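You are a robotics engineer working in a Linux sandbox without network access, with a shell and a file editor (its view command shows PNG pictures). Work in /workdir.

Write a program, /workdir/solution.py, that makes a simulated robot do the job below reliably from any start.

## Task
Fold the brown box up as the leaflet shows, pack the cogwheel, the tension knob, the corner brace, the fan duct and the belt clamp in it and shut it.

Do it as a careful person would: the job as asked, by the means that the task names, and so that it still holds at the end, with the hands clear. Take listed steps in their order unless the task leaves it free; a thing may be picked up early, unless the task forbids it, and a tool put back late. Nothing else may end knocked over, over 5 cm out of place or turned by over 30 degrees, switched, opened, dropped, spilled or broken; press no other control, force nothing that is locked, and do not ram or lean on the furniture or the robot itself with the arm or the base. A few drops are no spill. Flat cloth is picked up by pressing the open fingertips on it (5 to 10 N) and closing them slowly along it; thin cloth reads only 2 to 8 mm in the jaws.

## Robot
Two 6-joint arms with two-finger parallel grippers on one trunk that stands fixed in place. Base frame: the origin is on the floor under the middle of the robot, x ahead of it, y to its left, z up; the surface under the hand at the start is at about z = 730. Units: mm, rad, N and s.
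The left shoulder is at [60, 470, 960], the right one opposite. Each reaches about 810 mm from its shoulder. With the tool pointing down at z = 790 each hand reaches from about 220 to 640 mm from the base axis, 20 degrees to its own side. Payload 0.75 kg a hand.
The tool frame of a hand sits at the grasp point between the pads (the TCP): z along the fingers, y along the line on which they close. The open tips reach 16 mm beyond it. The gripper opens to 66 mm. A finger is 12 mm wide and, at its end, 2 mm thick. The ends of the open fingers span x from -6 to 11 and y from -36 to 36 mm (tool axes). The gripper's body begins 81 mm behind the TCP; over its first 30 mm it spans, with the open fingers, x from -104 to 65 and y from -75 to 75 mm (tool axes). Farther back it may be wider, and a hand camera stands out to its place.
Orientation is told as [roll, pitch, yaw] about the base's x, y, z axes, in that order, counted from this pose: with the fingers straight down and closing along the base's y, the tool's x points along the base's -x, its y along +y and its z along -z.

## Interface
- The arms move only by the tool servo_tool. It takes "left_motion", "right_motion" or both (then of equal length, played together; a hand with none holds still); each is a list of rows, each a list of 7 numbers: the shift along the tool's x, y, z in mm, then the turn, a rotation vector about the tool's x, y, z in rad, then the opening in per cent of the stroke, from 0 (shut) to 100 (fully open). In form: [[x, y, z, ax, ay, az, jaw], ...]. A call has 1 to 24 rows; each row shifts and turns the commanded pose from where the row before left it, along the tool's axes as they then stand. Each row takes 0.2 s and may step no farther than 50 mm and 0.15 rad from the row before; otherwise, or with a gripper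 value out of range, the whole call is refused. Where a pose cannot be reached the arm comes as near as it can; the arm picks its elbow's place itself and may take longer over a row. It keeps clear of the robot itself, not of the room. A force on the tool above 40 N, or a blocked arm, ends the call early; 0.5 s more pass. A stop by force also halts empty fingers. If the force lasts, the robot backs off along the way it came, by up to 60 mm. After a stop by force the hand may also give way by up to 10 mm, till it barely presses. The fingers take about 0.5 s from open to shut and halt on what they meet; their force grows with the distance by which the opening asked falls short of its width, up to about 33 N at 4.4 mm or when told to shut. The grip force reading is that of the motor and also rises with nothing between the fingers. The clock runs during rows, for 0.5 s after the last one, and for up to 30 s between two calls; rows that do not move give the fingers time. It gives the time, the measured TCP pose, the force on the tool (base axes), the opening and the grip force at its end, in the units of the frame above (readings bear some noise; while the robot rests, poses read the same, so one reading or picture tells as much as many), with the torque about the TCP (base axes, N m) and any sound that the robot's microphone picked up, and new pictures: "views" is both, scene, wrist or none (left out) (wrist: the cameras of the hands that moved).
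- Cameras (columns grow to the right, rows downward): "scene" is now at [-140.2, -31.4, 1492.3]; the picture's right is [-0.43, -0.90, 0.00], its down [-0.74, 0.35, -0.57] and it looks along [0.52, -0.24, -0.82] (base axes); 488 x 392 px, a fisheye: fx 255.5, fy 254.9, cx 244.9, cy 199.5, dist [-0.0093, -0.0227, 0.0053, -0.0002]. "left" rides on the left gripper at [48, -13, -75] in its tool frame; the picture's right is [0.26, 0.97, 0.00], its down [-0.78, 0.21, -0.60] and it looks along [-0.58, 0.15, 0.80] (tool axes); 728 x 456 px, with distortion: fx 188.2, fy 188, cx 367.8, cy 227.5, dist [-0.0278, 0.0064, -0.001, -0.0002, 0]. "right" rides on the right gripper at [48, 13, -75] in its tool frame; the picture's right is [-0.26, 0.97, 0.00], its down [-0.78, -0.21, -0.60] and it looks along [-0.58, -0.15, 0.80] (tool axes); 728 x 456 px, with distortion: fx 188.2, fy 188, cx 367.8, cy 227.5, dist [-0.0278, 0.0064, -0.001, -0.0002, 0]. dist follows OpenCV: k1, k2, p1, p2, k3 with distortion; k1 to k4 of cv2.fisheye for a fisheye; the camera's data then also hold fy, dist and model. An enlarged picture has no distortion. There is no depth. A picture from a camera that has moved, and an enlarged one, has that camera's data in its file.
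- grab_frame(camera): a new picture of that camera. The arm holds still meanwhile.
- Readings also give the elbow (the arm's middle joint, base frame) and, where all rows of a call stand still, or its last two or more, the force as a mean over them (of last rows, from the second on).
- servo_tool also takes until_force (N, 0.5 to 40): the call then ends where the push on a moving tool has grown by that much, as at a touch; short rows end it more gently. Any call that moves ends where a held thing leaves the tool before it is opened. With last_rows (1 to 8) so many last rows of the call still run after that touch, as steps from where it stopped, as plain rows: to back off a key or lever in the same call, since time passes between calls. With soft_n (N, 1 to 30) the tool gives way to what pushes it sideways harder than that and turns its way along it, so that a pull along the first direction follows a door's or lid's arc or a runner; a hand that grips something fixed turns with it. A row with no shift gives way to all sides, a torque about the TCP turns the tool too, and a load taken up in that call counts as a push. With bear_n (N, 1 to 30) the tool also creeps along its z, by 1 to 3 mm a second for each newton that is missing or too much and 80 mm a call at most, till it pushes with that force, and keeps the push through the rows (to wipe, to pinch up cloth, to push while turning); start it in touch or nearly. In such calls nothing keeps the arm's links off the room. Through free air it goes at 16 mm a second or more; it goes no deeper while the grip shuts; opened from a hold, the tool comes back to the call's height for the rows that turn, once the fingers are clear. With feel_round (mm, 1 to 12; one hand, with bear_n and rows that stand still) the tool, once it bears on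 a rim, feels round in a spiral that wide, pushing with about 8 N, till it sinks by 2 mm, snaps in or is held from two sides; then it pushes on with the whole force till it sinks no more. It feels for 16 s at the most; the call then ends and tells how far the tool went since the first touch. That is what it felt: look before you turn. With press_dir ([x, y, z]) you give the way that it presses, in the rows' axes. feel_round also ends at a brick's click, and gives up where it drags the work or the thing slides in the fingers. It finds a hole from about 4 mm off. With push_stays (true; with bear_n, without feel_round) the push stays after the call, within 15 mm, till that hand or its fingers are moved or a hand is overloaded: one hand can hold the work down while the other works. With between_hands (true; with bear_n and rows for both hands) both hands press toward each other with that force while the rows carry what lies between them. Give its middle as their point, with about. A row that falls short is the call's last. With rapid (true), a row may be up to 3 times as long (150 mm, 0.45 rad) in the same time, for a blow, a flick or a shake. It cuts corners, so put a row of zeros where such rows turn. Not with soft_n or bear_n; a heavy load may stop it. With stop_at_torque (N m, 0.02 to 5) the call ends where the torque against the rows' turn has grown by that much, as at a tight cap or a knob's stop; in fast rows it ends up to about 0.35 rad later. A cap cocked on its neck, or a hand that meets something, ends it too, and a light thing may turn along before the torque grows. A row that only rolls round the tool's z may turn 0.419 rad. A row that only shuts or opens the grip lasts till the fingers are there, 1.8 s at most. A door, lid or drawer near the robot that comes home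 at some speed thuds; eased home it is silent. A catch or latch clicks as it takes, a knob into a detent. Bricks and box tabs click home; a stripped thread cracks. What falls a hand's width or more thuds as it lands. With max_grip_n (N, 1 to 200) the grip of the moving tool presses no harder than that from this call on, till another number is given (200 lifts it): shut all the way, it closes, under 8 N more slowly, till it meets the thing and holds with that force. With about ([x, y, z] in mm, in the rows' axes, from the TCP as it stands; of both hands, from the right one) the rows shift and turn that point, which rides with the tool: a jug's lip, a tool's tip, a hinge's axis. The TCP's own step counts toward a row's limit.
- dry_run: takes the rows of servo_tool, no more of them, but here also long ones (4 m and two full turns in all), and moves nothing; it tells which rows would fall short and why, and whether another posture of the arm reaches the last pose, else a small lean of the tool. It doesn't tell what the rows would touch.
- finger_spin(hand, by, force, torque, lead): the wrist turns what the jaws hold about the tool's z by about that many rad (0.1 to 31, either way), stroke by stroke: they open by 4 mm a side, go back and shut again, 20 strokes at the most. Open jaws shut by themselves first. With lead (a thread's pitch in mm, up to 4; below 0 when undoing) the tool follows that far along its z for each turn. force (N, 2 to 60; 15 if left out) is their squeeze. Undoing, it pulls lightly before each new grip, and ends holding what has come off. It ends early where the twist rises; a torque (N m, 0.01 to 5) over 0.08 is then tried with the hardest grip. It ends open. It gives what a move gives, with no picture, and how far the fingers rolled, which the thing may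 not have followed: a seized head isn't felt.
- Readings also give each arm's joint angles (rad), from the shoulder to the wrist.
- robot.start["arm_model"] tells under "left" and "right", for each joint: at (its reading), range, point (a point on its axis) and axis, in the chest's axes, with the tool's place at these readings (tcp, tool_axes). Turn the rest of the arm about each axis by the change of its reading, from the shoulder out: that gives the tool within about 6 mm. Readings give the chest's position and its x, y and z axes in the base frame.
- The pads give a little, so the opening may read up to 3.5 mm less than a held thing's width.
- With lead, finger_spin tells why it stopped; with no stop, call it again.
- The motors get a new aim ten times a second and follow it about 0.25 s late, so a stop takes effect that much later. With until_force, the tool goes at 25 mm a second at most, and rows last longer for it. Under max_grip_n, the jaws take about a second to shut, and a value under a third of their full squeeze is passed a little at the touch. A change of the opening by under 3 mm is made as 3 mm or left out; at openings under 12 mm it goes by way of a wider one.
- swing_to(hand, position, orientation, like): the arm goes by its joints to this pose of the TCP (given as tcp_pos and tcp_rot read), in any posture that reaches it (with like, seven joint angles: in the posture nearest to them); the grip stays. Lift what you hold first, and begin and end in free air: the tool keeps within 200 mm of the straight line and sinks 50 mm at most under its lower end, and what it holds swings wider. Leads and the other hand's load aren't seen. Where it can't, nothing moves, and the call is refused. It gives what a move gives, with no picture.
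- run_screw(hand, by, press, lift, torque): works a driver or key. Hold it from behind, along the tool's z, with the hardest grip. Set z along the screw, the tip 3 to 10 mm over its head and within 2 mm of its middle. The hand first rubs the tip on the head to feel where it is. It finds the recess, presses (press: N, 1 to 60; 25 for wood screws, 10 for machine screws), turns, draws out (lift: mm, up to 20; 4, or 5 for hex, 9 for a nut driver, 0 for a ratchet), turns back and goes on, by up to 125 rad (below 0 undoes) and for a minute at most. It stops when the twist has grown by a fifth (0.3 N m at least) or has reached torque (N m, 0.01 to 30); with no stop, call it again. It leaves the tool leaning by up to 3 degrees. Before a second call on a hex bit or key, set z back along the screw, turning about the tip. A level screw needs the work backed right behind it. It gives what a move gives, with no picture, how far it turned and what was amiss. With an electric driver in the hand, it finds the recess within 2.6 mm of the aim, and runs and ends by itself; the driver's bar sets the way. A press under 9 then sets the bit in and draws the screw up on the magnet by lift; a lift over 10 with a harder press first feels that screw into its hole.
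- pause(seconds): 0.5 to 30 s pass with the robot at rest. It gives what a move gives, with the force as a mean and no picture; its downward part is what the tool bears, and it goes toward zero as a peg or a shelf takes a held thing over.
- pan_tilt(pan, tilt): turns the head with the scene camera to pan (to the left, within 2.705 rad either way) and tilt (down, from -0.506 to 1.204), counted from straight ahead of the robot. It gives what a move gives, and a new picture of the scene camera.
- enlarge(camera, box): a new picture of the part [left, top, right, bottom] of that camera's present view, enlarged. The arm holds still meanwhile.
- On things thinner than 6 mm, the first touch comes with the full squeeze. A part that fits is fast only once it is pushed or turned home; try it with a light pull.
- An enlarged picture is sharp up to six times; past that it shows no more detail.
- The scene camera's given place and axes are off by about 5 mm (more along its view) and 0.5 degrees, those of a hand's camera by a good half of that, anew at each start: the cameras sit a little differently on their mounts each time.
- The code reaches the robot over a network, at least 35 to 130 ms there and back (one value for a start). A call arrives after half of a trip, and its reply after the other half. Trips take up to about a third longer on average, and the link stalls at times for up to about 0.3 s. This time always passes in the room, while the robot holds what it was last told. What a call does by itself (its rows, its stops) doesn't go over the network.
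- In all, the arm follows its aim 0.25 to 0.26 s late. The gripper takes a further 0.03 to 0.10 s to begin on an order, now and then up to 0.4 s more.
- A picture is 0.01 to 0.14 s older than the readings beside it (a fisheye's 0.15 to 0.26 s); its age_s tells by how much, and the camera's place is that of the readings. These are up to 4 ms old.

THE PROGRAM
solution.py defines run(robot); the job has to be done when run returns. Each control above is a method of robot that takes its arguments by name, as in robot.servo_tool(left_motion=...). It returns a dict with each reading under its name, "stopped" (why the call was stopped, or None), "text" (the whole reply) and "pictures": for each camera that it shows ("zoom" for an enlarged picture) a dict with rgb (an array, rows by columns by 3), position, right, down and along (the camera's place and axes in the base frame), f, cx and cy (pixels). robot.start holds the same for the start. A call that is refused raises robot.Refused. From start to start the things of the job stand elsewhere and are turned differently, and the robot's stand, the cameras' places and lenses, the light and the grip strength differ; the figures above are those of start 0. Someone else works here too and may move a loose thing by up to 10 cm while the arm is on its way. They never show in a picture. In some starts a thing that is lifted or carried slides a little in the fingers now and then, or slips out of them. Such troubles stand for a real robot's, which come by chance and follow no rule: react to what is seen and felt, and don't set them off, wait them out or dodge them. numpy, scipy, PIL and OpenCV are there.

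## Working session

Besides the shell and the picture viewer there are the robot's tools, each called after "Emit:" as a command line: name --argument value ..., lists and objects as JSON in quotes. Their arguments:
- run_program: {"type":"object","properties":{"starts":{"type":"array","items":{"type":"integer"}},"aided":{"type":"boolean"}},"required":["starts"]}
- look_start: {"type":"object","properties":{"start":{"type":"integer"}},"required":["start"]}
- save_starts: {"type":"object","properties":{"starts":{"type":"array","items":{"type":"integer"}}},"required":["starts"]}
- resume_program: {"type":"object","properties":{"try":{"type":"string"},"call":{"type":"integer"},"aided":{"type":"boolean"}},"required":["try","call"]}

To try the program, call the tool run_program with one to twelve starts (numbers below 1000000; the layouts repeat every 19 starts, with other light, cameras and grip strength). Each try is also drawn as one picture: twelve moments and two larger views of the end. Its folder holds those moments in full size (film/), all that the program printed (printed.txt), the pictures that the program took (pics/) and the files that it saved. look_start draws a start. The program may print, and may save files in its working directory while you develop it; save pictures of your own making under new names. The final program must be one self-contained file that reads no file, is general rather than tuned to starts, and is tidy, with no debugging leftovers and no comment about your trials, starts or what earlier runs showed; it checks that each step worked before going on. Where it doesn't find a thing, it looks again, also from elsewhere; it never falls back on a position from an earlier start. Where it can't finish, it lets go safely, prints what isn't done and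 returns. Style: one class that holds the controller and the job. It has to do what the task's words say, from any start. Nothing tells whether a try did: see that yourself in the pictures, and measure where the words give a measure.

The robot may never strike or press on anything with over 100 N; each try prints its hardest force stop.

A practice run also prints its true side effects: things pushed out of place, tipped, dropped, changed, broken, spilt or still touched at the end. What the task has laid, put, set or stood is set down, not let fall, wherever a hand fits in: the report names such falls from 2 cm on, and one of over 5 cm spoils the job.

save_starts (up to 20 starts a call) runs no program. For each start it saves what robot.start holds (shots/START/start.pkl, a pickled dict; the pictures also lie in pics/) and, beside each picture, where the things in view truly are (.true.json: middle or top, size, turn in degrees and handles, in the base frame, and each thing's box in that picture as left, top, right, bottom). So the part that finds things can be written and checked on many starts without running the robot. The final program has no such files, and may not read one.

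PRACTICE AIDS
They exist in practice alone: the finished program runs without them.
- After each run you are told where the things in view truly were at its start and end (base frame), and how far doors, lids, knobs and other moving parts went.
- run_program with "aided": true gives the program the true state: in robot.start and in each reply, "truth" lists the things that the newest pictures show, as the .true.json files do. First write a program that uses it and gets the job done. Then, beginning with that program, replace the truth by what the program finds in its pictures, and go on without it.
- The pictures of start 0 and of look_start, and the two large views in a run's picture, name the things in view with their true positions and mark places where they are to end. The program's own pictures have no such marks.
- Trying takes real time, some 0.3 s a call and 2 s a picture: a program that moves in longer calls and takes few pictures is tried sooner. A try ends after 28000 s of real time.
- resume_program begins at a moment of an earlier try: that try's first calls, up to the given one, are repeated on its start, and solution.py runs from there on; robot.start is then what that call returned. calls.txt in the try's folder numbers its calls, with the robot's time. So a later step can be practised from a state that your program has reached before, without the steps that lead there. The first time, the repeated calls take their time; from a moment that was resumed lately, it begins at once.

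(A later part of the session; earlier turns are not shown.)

View /workdir/v/a.png

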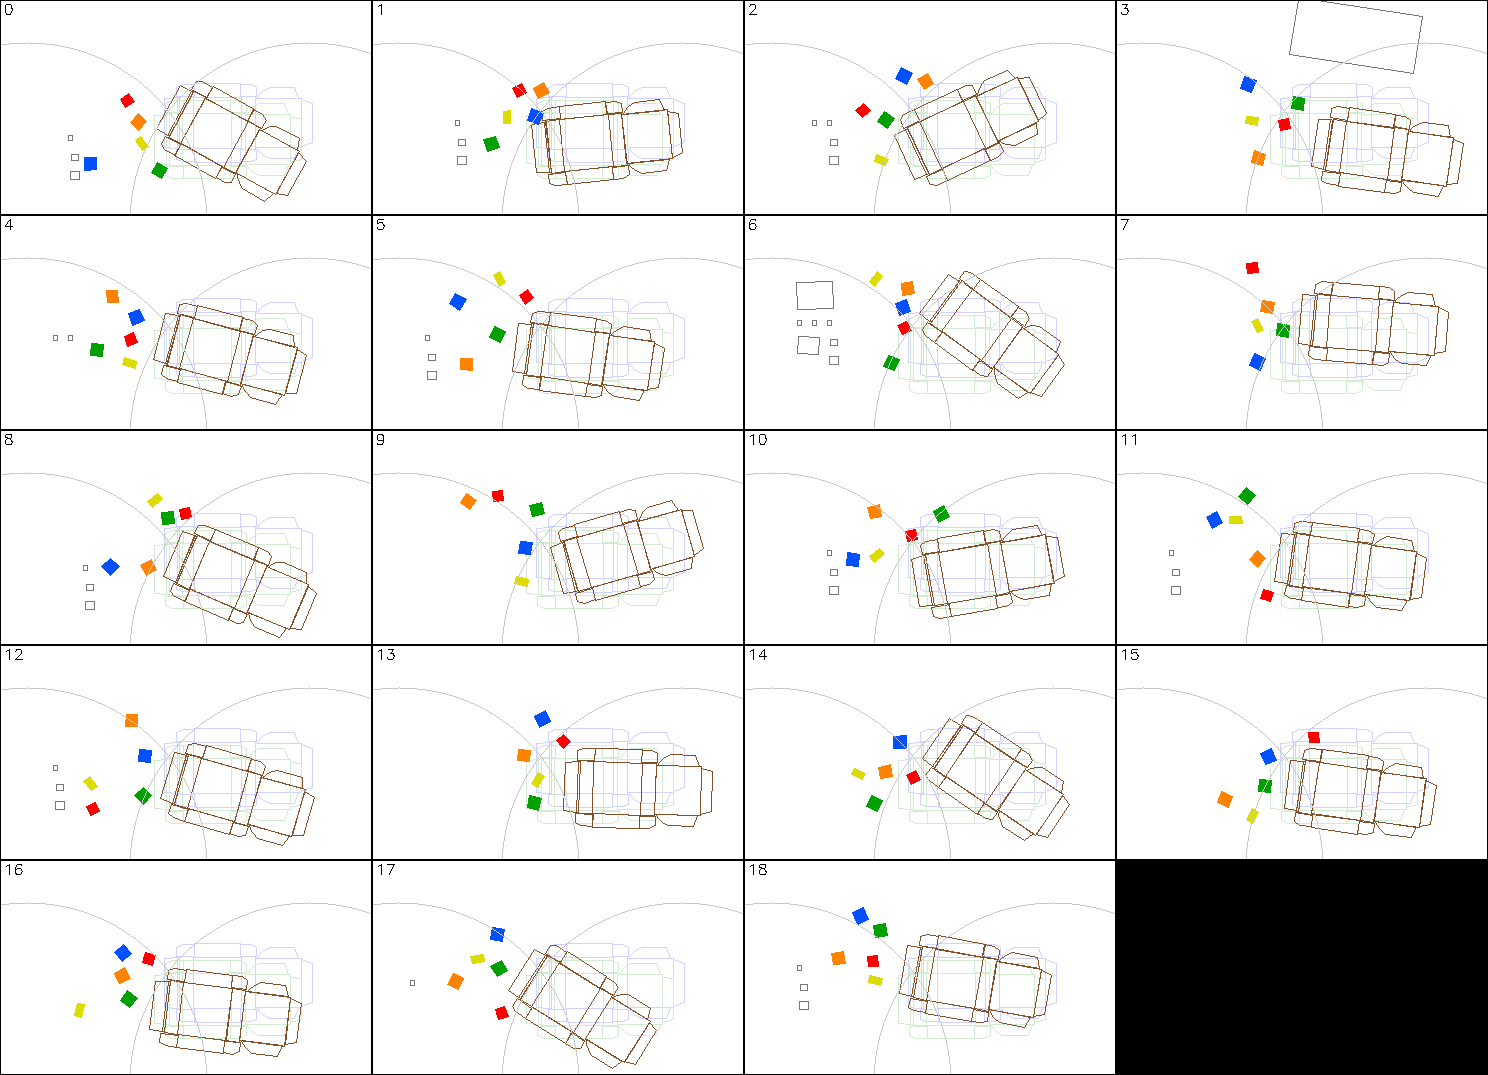

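```bash
cd /workdir; ls; wc -l src/*
```

```text
__pycache__
a1.py
a10.py
a11.py
a12.py
a13.py
a2.py
a3.py
a4.py
a5.py
a6.py
a7.py
a8.py
a9.py
b1.py
calfit.pkl
lay.py
mk.sh
mock0.py
pics
plot.py
pr
runs
shots
solution.py
src
start0
tools.py
v
vw.py
   53 src/base.py
  170 src/ctl.py
   67 src/dev.py
   28 src/e1.py
   40 src/e2.py
   53 src/fit0.py
  132 src/fold.py
  222 src/head.py
   20 src/lev.py
   42 src/lid.py
   68 src/roll.py
  177 src/see.py
   33 src/vis.py
   19 src/x1.py
    9 src/x10.py
    5 src/x11.py
    9 src/x12.py
    8 src/x13.py
   35 src/x14.py
   17 src/x15.py
   12 src/x16.py
   33 src/x17.py
    5 src/x18.py
   14 src/x19.py
   21 src/x2.py
   23 src/x3.py
   21 src/x4.py
   18 src/x5.py
   28 src/x6.py
   17 src/x7.py
    7 src/x8.py
    8 src/x9.py
   33 src/y1.py
 1447 total
```

```bash
cd /workdir; cat src/head.py src/ctl.py
```

```text
"""Folds the flat brown box as its leaflet shows, packs five parts in it and shuts it."""
import cv2
import numpy as np
from scipy.ndimage import gaussian_filter1d
from scipy.spatial.transform import Rotation

cv2.setNumThreads(1)

# ---- the robot (mm, rad; joints: waist, shoulder, elbow, forearm roll, wrist pitch, wrist roll)
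HANDS = ("right", "left")
SIDE = {"right": 1, "left": -1}
UPPER_ARM, ELBOW_KINK, FOREARM, HAND_LENGTH = 305.85, 0.196, 300.0, 200.0
JOINT_LOW = np.array([-3.05, -1.81, 0.3, -3.05, -1.83, -3.05])
JOINT_HIGH = np.array([3.05, 1.22, 3.1, 3.05, 2.19, 3.05])
JOINT_STIFFNESS = np.array([120.0, 200, 230, 50, 50, 20])     # N m / rad
DOWN = np.diag([-1.0, 1.0, -1.0])
STROKE, TIP = 66.0, 16.0
TABLE = 730.0
PLATE_EDGE, PLATE_TOP = 190.0, 840.0                          # the robot's own mounting plate, with a margin
HAND_HULL = np.array([(x, y, z) for x in (-35, 27) for y in (-78, 78) for z in (-72, -105)]
                     + [(58, 0, -70), (-107, 20, -88), (-107, -20, -88), (-107, 0, -130)], float)
X, Y, Z = np.eye(3)
DEG = np.pi / 180

# ---- the blank, lying flat: x across it, y toward the front wall, z up from the table
CARD = 3.0


def both_sides(name, parent, hinge, axis, outline):
    """The far (+x) panel and its mirror image, the near (-x) one."""
    return {name + s: (parent + s if parent == "side" else parent, (k * hinge[0], hinge[1]),
                       (axis[0], k * axis[1]), [(k * x, y) for x, y in outline])
            for s, k in (("+", 1), ("-", -1))}


def across(*half):
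    return list(half) + [(-x, y) for x, y in reversed(half)]


# name: (parent, point on the crease, axis of the fold, outline)
PANELS = {
    "base": (None, (0, 0), (1, 0), across((86.5, -81.5), (86.5, 81.5))),
    **both_sides("side", "base", (86.5, 0), (0, -1), [(86.5, -78), (131.5, -78), (131.5, 78.3), (86.5, 78.3)]),
    **both_sides("front ear", "side", (0, 78.3), (1, 0),
                 [(89.5, 78.3), (129.5, 78.3), (129.5, 118), (120, 137), (89.5, 137)]),
    **both_sides("back ear", "side", (0, -78), (-1, 0),
                 [(89.5, -78), (129.5, -78), (129.5, -109.5), (120, -130), (89.5, -130)]),
    "front": ("base", (0, 81.5), (1, 0), across((87, 81.5), (87, 126.6))),
    "top": ("front", (0, 126.6), (1, 0), across((84, 126.6), (84, 133.4))),
    "inner": ("top", (0, 133.4), (1, 0), across((83.5, 133.4), (80.5, 176))),
    "back": ("base", (0, -81.5), (-1, 0), across((87, -81.5), (87, -127))),
    "lid": ("back", (0, -127), (-1, 0), across((82, -127), (82, -279))),
    **both_sides("wing", "lid", (82, 0), (0, -1),
                 [(82, -132), (95, -140), (107, -153), (118.5, -172), (118.5, -257), (82, -270)]),
    "flap": ("lid", (0, -279), (-1, 0), across((77, -279), (66, -315))),
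}
# the panels that are lifted from the table: the middle of the crease and the length to the free edge
FLAPS = {"side+": ((86.5, 0), 45), "side-": ((-86.5, 0), 45), "wing+": ((82, -215), 36.5),
         "wing-": ((-82, -215), 36.5), "flap": ((0, -279), 36), "inner": ((0, 130), 46)}
# the dark creases, slits and slots of the flat blank: (from, to, width)
DARK_LINES = [((-25, 81.5), (25, 81.5), 5), ((-84, -81.5), (84, -81.5), 5), ((-80, 130), (80, 130), 11),
              ((-80, -126.3), (80, -126.3), 6), ((-76, -278), (76, -278), 5)] + [
    ((k * a[0], a[1]), (k * b[0], b[1]), w) for k in (1, -1) for a, b, w in (
        ((86.5, -76), (86.5, 76), 5), ((90, 78.4), (129, 78.4), 5), ((90, -78), (129, -78), 5),
        ((81.6, -134), (81.6, -268), 5), ((88.3, 80), (88.3, 126), 2.5), ((88.3, -80), (88.3, -126), 2.5),
        ((31, 75.2), (64, 75.2), 3.5))]


class Unfinished(Exception):
    """A step could not be done."""


class Stopped(Exception):
    """A motion was cut short."""


def vec(*v):
    return np.array(v, float)


def unit(v):
    return v / np.linalg.norm(v, axis=-1, keepdims=True)


def turn(v):
    """The rotation matrix of a rotation vector."""
    return cv2.Rodrigues(np.asarray(v, float))[0]


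def rotvec(R):
    return Rotation.from_matrix(R).as_rotvec()


def frame(R=None, p=(0, 0, 0)):
    T = np.eye(4)
    T[:3, 3] = p
    if R is not None:
        T[:3, :3] = R
    return T


def apply(T, points):
    return np.asarray(points, float) @ T[:3, :3].T + T[:3, 3]


def about(point, v):
    """The motion that turns by the rotation vector v about a point."""
    R = turn(v)
    return frame(R, point - R @ point)


def blend(A, B, s):
    return frame(A[:3, :3] @ turn(s * rotvec(A[:3, :3].T @ B[:3, :3])), A[:3, 3] + s * (B[:3, 3] - A[:3, 3]))


def shoulder(hand):
    return vec(60, -470 * SIDE[hand], 960)


def chain(hand, q):
    """The tool's pose, and each joint's axis and a point on it."""
    s, root = SIDE[hand], shoulder(hand)
    waist = turn(Z * s * q[0])
    elbow = root + waist @ vec(np.sin(q[1] + ELBOW_KINK), 0, np.cos(q[1] + ELBOW_KINK)) * UPPER_ARM
    fore = waist @ turn(Y * (q[1] + q[2]))
    wrist = elbow + fore[:, 2] * FOREARM
    rolled = fore @ turn(Z * s * q[3])
    R = rolled @ turn(Y * q[4]) @ turn(Z * s * q[5])
    axes = np.array([s * Z, waist[:, 1], waist[:, 1], s * fore[:, 2], rolled[:, 1], s * R[:, 2]])
    return frame(R, wrist + R[:, 2] * HAND_LENGTH), axes, np.array([root, root, elbow, wrist, wrist, wrist])


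def solve_joints(hand, T, like):
    """The joint angles for a tool pose that lie nearest to `like`, or None beyond reach."""
    s = SIDE[hand]
    w = T[:3, 3] - T[:3, 2] * HAND_LENGTH - shoulder(hand)
    c = (w @ w - UPPER_ARM ** 2 - FOREARM ** 2) / (2 * UPPER_ARM * FOREARM)
    if abs(c) > 1:
        return None
    waist, bend = np.arctan2(w[1], w[0]), np.arccos(c)
    lift = np.arctan2(np.hypot(w[0], w[1]), w[2]) - np.arctan2(FOREARM * np.sin(bend), UPPER_ARM + FOREARM * c)
    M = (turn(Z * waist) @ turn(Y * (lift + bend))).T @ T[:3, :3]
    options = []
    for k in (1, -1):
        q = vec(s * waist, lift - ELBOW_KINK, bend + ELBOW_KINK, s * np.arctan2(k * M[1, 2], k * M[0, 2]),
                k * np.arccos(np.clip(M[2, 2], -1, 1)), s * np.arctan2(k * M[2, 1], -k * M[2, 0]))
        options.append(q)
    return min(options, key=lambda q: abs(q[3] - like[3]) + abs(q[4] - like[4]))


def gravity(hand, q):
    """The torque (N m) that the arm's weight puts on each joint."""
    T, axes, at = chain(hand, q)
    load = np.zeros(6)
    for mass, centre, last in ((0.8, (at[0] + at[2]) / 2, 2), (0.7, (at[2] + at[3]) / 2, 3),
                               (0.9, at[3] + T[:3, 2] * 80, 5)):
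        arm = centre - at[:last]
        load[:last] += mass * 9.81e-3 * (arm[:, 0] * axes[:last, 1] - arm[:, 1] * axes[:last, 0])
    return load


def tool_pose(tip, along, closing, style=(1, 0)):
    """The pose with the point between the fingertips at `tip`, the fingers `along` and closing as told.

    A style rolls the hand half round (-1) and tilts it about the closing line."""
    flip, tilt = style
    z = unit(np.asarray(along, float))
    y = unit(closing - z * (closing @ z))
    R = turn(y * tilt) @ np.array([np.cross(flip * y, z), flip * y, z]).T
    return frame(R, tip - z * 6 * abs(np.sin(tilt)) - R[:, 2] * TIP)


def panel_frames(angles):
    """Each panel's motion from the flat blank, for the given crease angles."""
    frames = {"base": np.eye(4)}
    for name, (parent, point, axis, _) in PANELS.items():
        if parent:
            frames[name] = frames[parent] @ about(vec(*point, CARD / 2), vec(*axis, 0) * angles.get(name, 0))
    return frames


def underside(radius, angle):
    """The point (x, z) on the outer face of a flap, this far from its crease."""
    return vec(radius * np.cos(angle) + CARD / 2 * np.sin(angle), CARD / 2 * (1 - np.cos(angle)) + radius * np.sin(angle))


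def camera_pose(picture):
    u, _, vt = np.linalg.svd(np.array([picture["right"], picture["down"], picture["along"]], float).T)
    return frame(u @ vt, picture["position"])


def project(picture, pose, points):
    """The pixels of points for a camera at `pose`; points out of its field land far outside."""
    c = (np.asarray(points, float) - pose[:3, 3]) @ pose[:3, :3]
    depth = np.maximum(c[..., 2], 1e-3)
    x, y = c[..., 0] / depth, c[..., 1] / depth
    r2 = np.clip(x * x + y * y, 1e-12, 9)
    k = picture.get("dist")
    if picture.get("model") == "radial":
        g = 1 + r2 * (k[0] + r2 * (k[1] + r2 * k[4]))
        x, y = x * g + 2 * k[2] * x * y + k[3] * (r2 + 2 * x * x), y * g + k[2] * (r2 + 2 * y * y) + 2 * k[3] * x * y
    elif picture.get("model") == "fisheye":
        t = np.arctan(np.sqrt(r2))
        g = t * (1 + k[0] * t ** 2 + k[1] * t ** 4 + k[2] * t ** 6 + k[3] * t ** 8) / np.sqrt(r2)
        x, y = x * g, y * g
    pixels = np.stack([x * picture["f"] + picture["cx"], y * picture.get("fy", picture["f"]) + picture["cy"]], -1)
    return np.where((r2 < 9)[..., None], pixels, -1e4)


def sample(image, pixels):
    flat = pixels.reshape(len(pixels), -1, 2).astype(np.float32)
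    return cv2.remap(image, flat, None, cv2.INTER_LINEAR).reshape(pixels.shape[:-1] + image.shape[2:])


def brown_shades(picture):
    """The log brightness of a picture, and where it shows card or wood."""
    rgb = picture["rgb"].astype(np.float32)
    r, g, b = rgb.transpose(2, 0, 1)
    grey = rgb.mean(2)
    brown = ((r > b * 1.15) & (r < g * 1.55) & (r > g) & (grey > 45)).astype(np.uint8)
    brown = cv2.erode(cv2.morphologyEx(brown, cv2.MORPH_CLOSE, np.ones((7, 7))), np.ones((5, 5)))
    return np.log(grey + 5), brown.astype(np.float32)

class BoxPacker:
    """The controller of both arms and the job."""

    def __init__(self, robot):
        self.robot = robot
        self.now = robot.start
        self.rng = np.random.default_rng(0)
        self.errors = {h: np.zeros(18) for h in HANDS}     # joint zeros, camera mount, arm mount
        self.scene_error = np.eye(4)
        self.aim = {h: self.joints(h) for h in HANDS}      # joint readings wanted
        self.sent = {}                                     # tool poses commanded
        self.unsure = set()                                # hands whose command a stop has reset
        self.way = {h: np.zeros(6) for h in HANDS}         # the way each joint last moved, -1 to 1
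        self.gap = {h: STROKE for h in HANDS}
        self.grip = {h: 200 for h in HANDS}
        self.push = {h: np.zeros(3) for h in HANDS}        # the force that each fingertip is to exert
        self.box = np.eye(4)
        self.angles = {}

    # ---- the arms

    def joints(self, hand):
        return np.array(self.now[hand + "_joint angles"], float)[[0, 1, 3, 4, 5, 6]]

    def mount(self, hand):
        e = self.errors[hand]
        return frame(p=e[12:15]) @ about(shoulder(hand), e[15:])

    def pose_at(self, hand, q):
        """Where the tool truly is at these joint readings."""
        return self.mount(hand) @ chain(hand, q + self.errors[hand][:6])[0]

    def pose(self, hand):
        return self.pose_at(hand, self.joints(hand))

    def joints_for(self, hand, T, like=vec(0, 0, 0, 0, 1, 0)):
        """The joint readings at which the tool truly is at T, or None if the arm can't get there."""
        zeros = self.errors[hand][:6]
        q = solve_joints(hand, np.linalg.inv(self.mount(hand)) @ T, like)
        if q is None or (q - zeros < JOINT_LOW + 0.03).any() or (q - zeros > JOINT_HIGH - 0.03).any():
            return None
        return q - zeros

    def command(self, hand, q, way):
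        """The pose to ask for so that the soft joints, moving that way, come to rest at q."""
        load = gravity(hand, q)
        sag = vec(0, 0.005 + 0.0028 * load[1], 0.005, 0.0115 * load[3] - 0.001, 0.0128 * load[4], 0)
        friction = vec(0.0025, 0.0087 + 0.0014 * abs(load[1]), 0.0076, 0.0015, 0.002, 0.0025)
        return chain(hand, q - sag + way * friction)[0]

    def strained(self, hand, q, push):
        """The joint angles to aim for so that the fingertips, held at q, exert that force."""
        T, axes, at = chain(hand, q)
        return q + np.cross(axes, apply(T, Z * TIP) - at) @ push / 1000 / JOINT_STIFFNESS

    def swing(self, hand, q):
        """Goes to q through free air; this also tells for certain what pose is commanded."""
        self.way[hand] = np.clip((q - self.joints(hand)) / 0.01, -1, 1)
        T = self.command(hand, q, self.way[hand])
        angles = Rotation.from_matrix(T[:3, :3] @ DOWN).as_euler("xyz")
        self.now = self.robot.swing_to(hand=hand, position=T[:3, 3].tolist(), orientation=angles.tolist(),
                                       like=np.insert(q, 2, 0).tolist())
        self.aim[hand], self.sent[hand], self.push[hand] = q, T, np.zeros(3)
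        self.unsure.discard(hand)

    def play(self, tracks, grip=200, **options):
        """Plays {hand: [(joints, gap, push), ...]}, one entry for each 0.2 s, squeezing with `grip` N at most."""
        if any(self.grip[h] != grip for h in tracks):
            options["max_grip_n"] = grip
            self.grip.update(dict.fromkeys(tracks, grip))
        count = max(map(len, tracks.values()))
        rows = {h: [] for h in tracks}
        for i in range(count):
            steps, parts = {}, 1
            for h, track in tracks.items():
                q, gap, push = track[min(i, len(track) - 1)]
                goal = self.strained(h, q, push)
                self.way[h] = np.clip(self.way[h] + (goal - self.strained(h, self.aim[h], self.push[h])) / 0.002, -1, 1)
                T = self.command(h, goal, self.way[h] * max(0, 1 - np.linalg.norm(push) / 10))
                step = np.linalg.inv(self.sent[h]) @ T
                parts = max(parts, int(np.linalg.norm(step[:3, 3]) / 49) + 1,
                            int(np.linalg.norm(rotvec(step[:3, :3])) / 0.148) + 1)
                steps[h] = step
                self.aim[h], self.sent[h], self.gap[h], self.push[h] = q, T, gap, push
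            for h, step in steps.items():
                for k in range(parts):
                    part = np.linalg.inv(blend(np.eye(4), step, k / parts)) @ blend(np.eye(4), step, (k + 1) / parts)
                    rows[h].append([*part[:3, 3].tolist(), *rotvec(part[:3, :3]).tolist(),
                                    float(np.clip(100 * self.gap[h] / STROKE, 0, 100))])
        total = len(next(iter(rows.values())))
        for first in range(0, total, 24):
            self.now = self.robot.servo_tool(**{h + "_motion": r[first:first + 24] for h, r in rows.items()}, **options)
            if self.now["stopped"] or "out of reach" in self.now["text"]:
                for h in tracks:
                    self.aim[h], self.way[h], self.push[h] = self.joints(h), np.zeros(6), np.zeros(3)
                    self.sent[h] = self.command(h, self.aim[h], self.way[h])
                    self.unsure.add(h)
                raise Stopped(self.now["stopped"] or "out of reach")

    def track(self, hand, waypoints, speed):
        """Joint steps along straight lines through [(pose, gap[, push]), ...] at `speed` mm/s."""
        q, gap, push = self.aim[hand], self.gap[hand], self.push[hand]
        T, steps = self.pose_at(hand, q), []
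        for goal, new_gap, *force in waypoints:
            new_gap, new_push = gap if new_gap is None else new_gap, force[0] if force else np.zeros(3)
            length = max(np.linalg.norm(goal[:3, 3] - T[:3, 3]), abs(new_gap - gap) / 2,
                         np.linalg.norm(new_push - push) * speed / 40,
                         np.linalg.norm(rotvec(T[:3, :3].T @ goal[:3, :3])) * max(80, speed * 1.5))
            n = max(1, int(np.ceil(length / (0.2 * speed) - 0.05)))
            for i in range(1, n + 1):
                last, q = q, self.joints_for(hand, blend(T, goal, i / n), q)
                if q is None:
                    raise Unfinished(f"the {hand} arm does not reach")
                parts = int(abs(q - last).max() / 0.2) + 1
                steps += [(last + (q - last) * k / parts, new_gap and gap + (new_gap - gap) * i / n, push + (new_push - push) * i / n)
                          for k in range(1, parts + 1)]
            T, gap, push = goal, new_gap, new_push
        return steps

    def move(self, hand, waypoints, speed=150, rest=0, **options):
        steps = self.track(hand, waypoints, speed)
        self.play({hand: steps + steps[-1:] * rest}, **options)

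    def travel(self, hand, T, gap=None, **options):
        """Goes to T by turning the joints evenly."""
        if hand in self.unsure:
            self.swing(hand, self.aim[hand])
        start, goal = self.aim[hand], self.joints_for(hand, T)
        if goal is None:
            raise Unfinished(f"the {hand} arm does not reach")
        poses = [chain(hand, start + (goal - start) * s)[0] for s in np.linspace(0, 1, 9)]
        n = int(8 * max(max(np.linalg.norm(a[:3, 3] - b[:3, 3]) / 42, np.linalg.norm(rotvec(a[:3, :3].T @ b[:3, :3])) / 0.135)
                        for a, b in zip(poses, poses[1:]))) + 1
        gap = self.gap[hand] if gap is None else gap
        self.play({hand: [(start + (goal - start) * min(i / n, 1), gap, np.zeros(3)) for i in range(1, n + 2)]}, **options)

    def park_pose(self, hand):
        return frame(DOWN, (330, -400 * SIDE[hand], 1030))

    def strain_of(self, hand, poses, wrist=0.4):
        """How awkward a path is for the arm: near its limits, near a straight wrist or near the robot's own table."""
        q, cost = vec(0, 0, 0, 0, 1, 0), 0
        for T in poses:
            last, q = q, self.joints_for(hand, T, q)
            if q is None or (T is not poses[0] and abs(q - last).max() > 1.5):
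                return np.inf
            x, _, z = apply(T, HAND_HULL).T
            cost = max(cost, 8 * max(wrist - q[4], 0) + 8 * max(0.6 - q[2], 0) + 4 * max(abs(q[5]) - 2.5, 0) + 0.03 * abs(q[5])
                       + 0.2 * max(np.minimum(PLATE_EDGE - x, PLATE_TOP - z).max(), TABLE + 8 - z.min(), 0))
        return cost

    def easiest(self, hand, path, tilts=(0, 10, -10, 20, -20, 30, -30), wrist=0.4):
        """The style (half roll of the hand, tilt about its closing line) in which path(style) suits the arm best."""
        styles = [(flip, tilt * DEG) for tilt in tilts for flip in (1, -1)]
        costs = [self.strain_of(hand, path(style), wrist) + abs(style[1]) for style in styles]
        if min(costs) == np.inf:
            raise Unfinished(f"the {hand} arm does not reach")
        return styles[np.argmin(costs)]

    def back_off(self, hand):
        """Lets go of whatever the fingers hold and draws them out."""
        self.gap[hand] = gap = min(max(self.now[hand + "_width"] + 6, 16), STROKE)
        T = self.pose(hand)
        for _ in range(3):
            try:
                self.move(hand, [(T @ frame(p=(0, 0, -6)), gap), (frame(p=(0, 0, 35)) @ T @ frame(p=(0, 0, -30)), gap)], 80)
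                return
            except Stopped:
                pass
```

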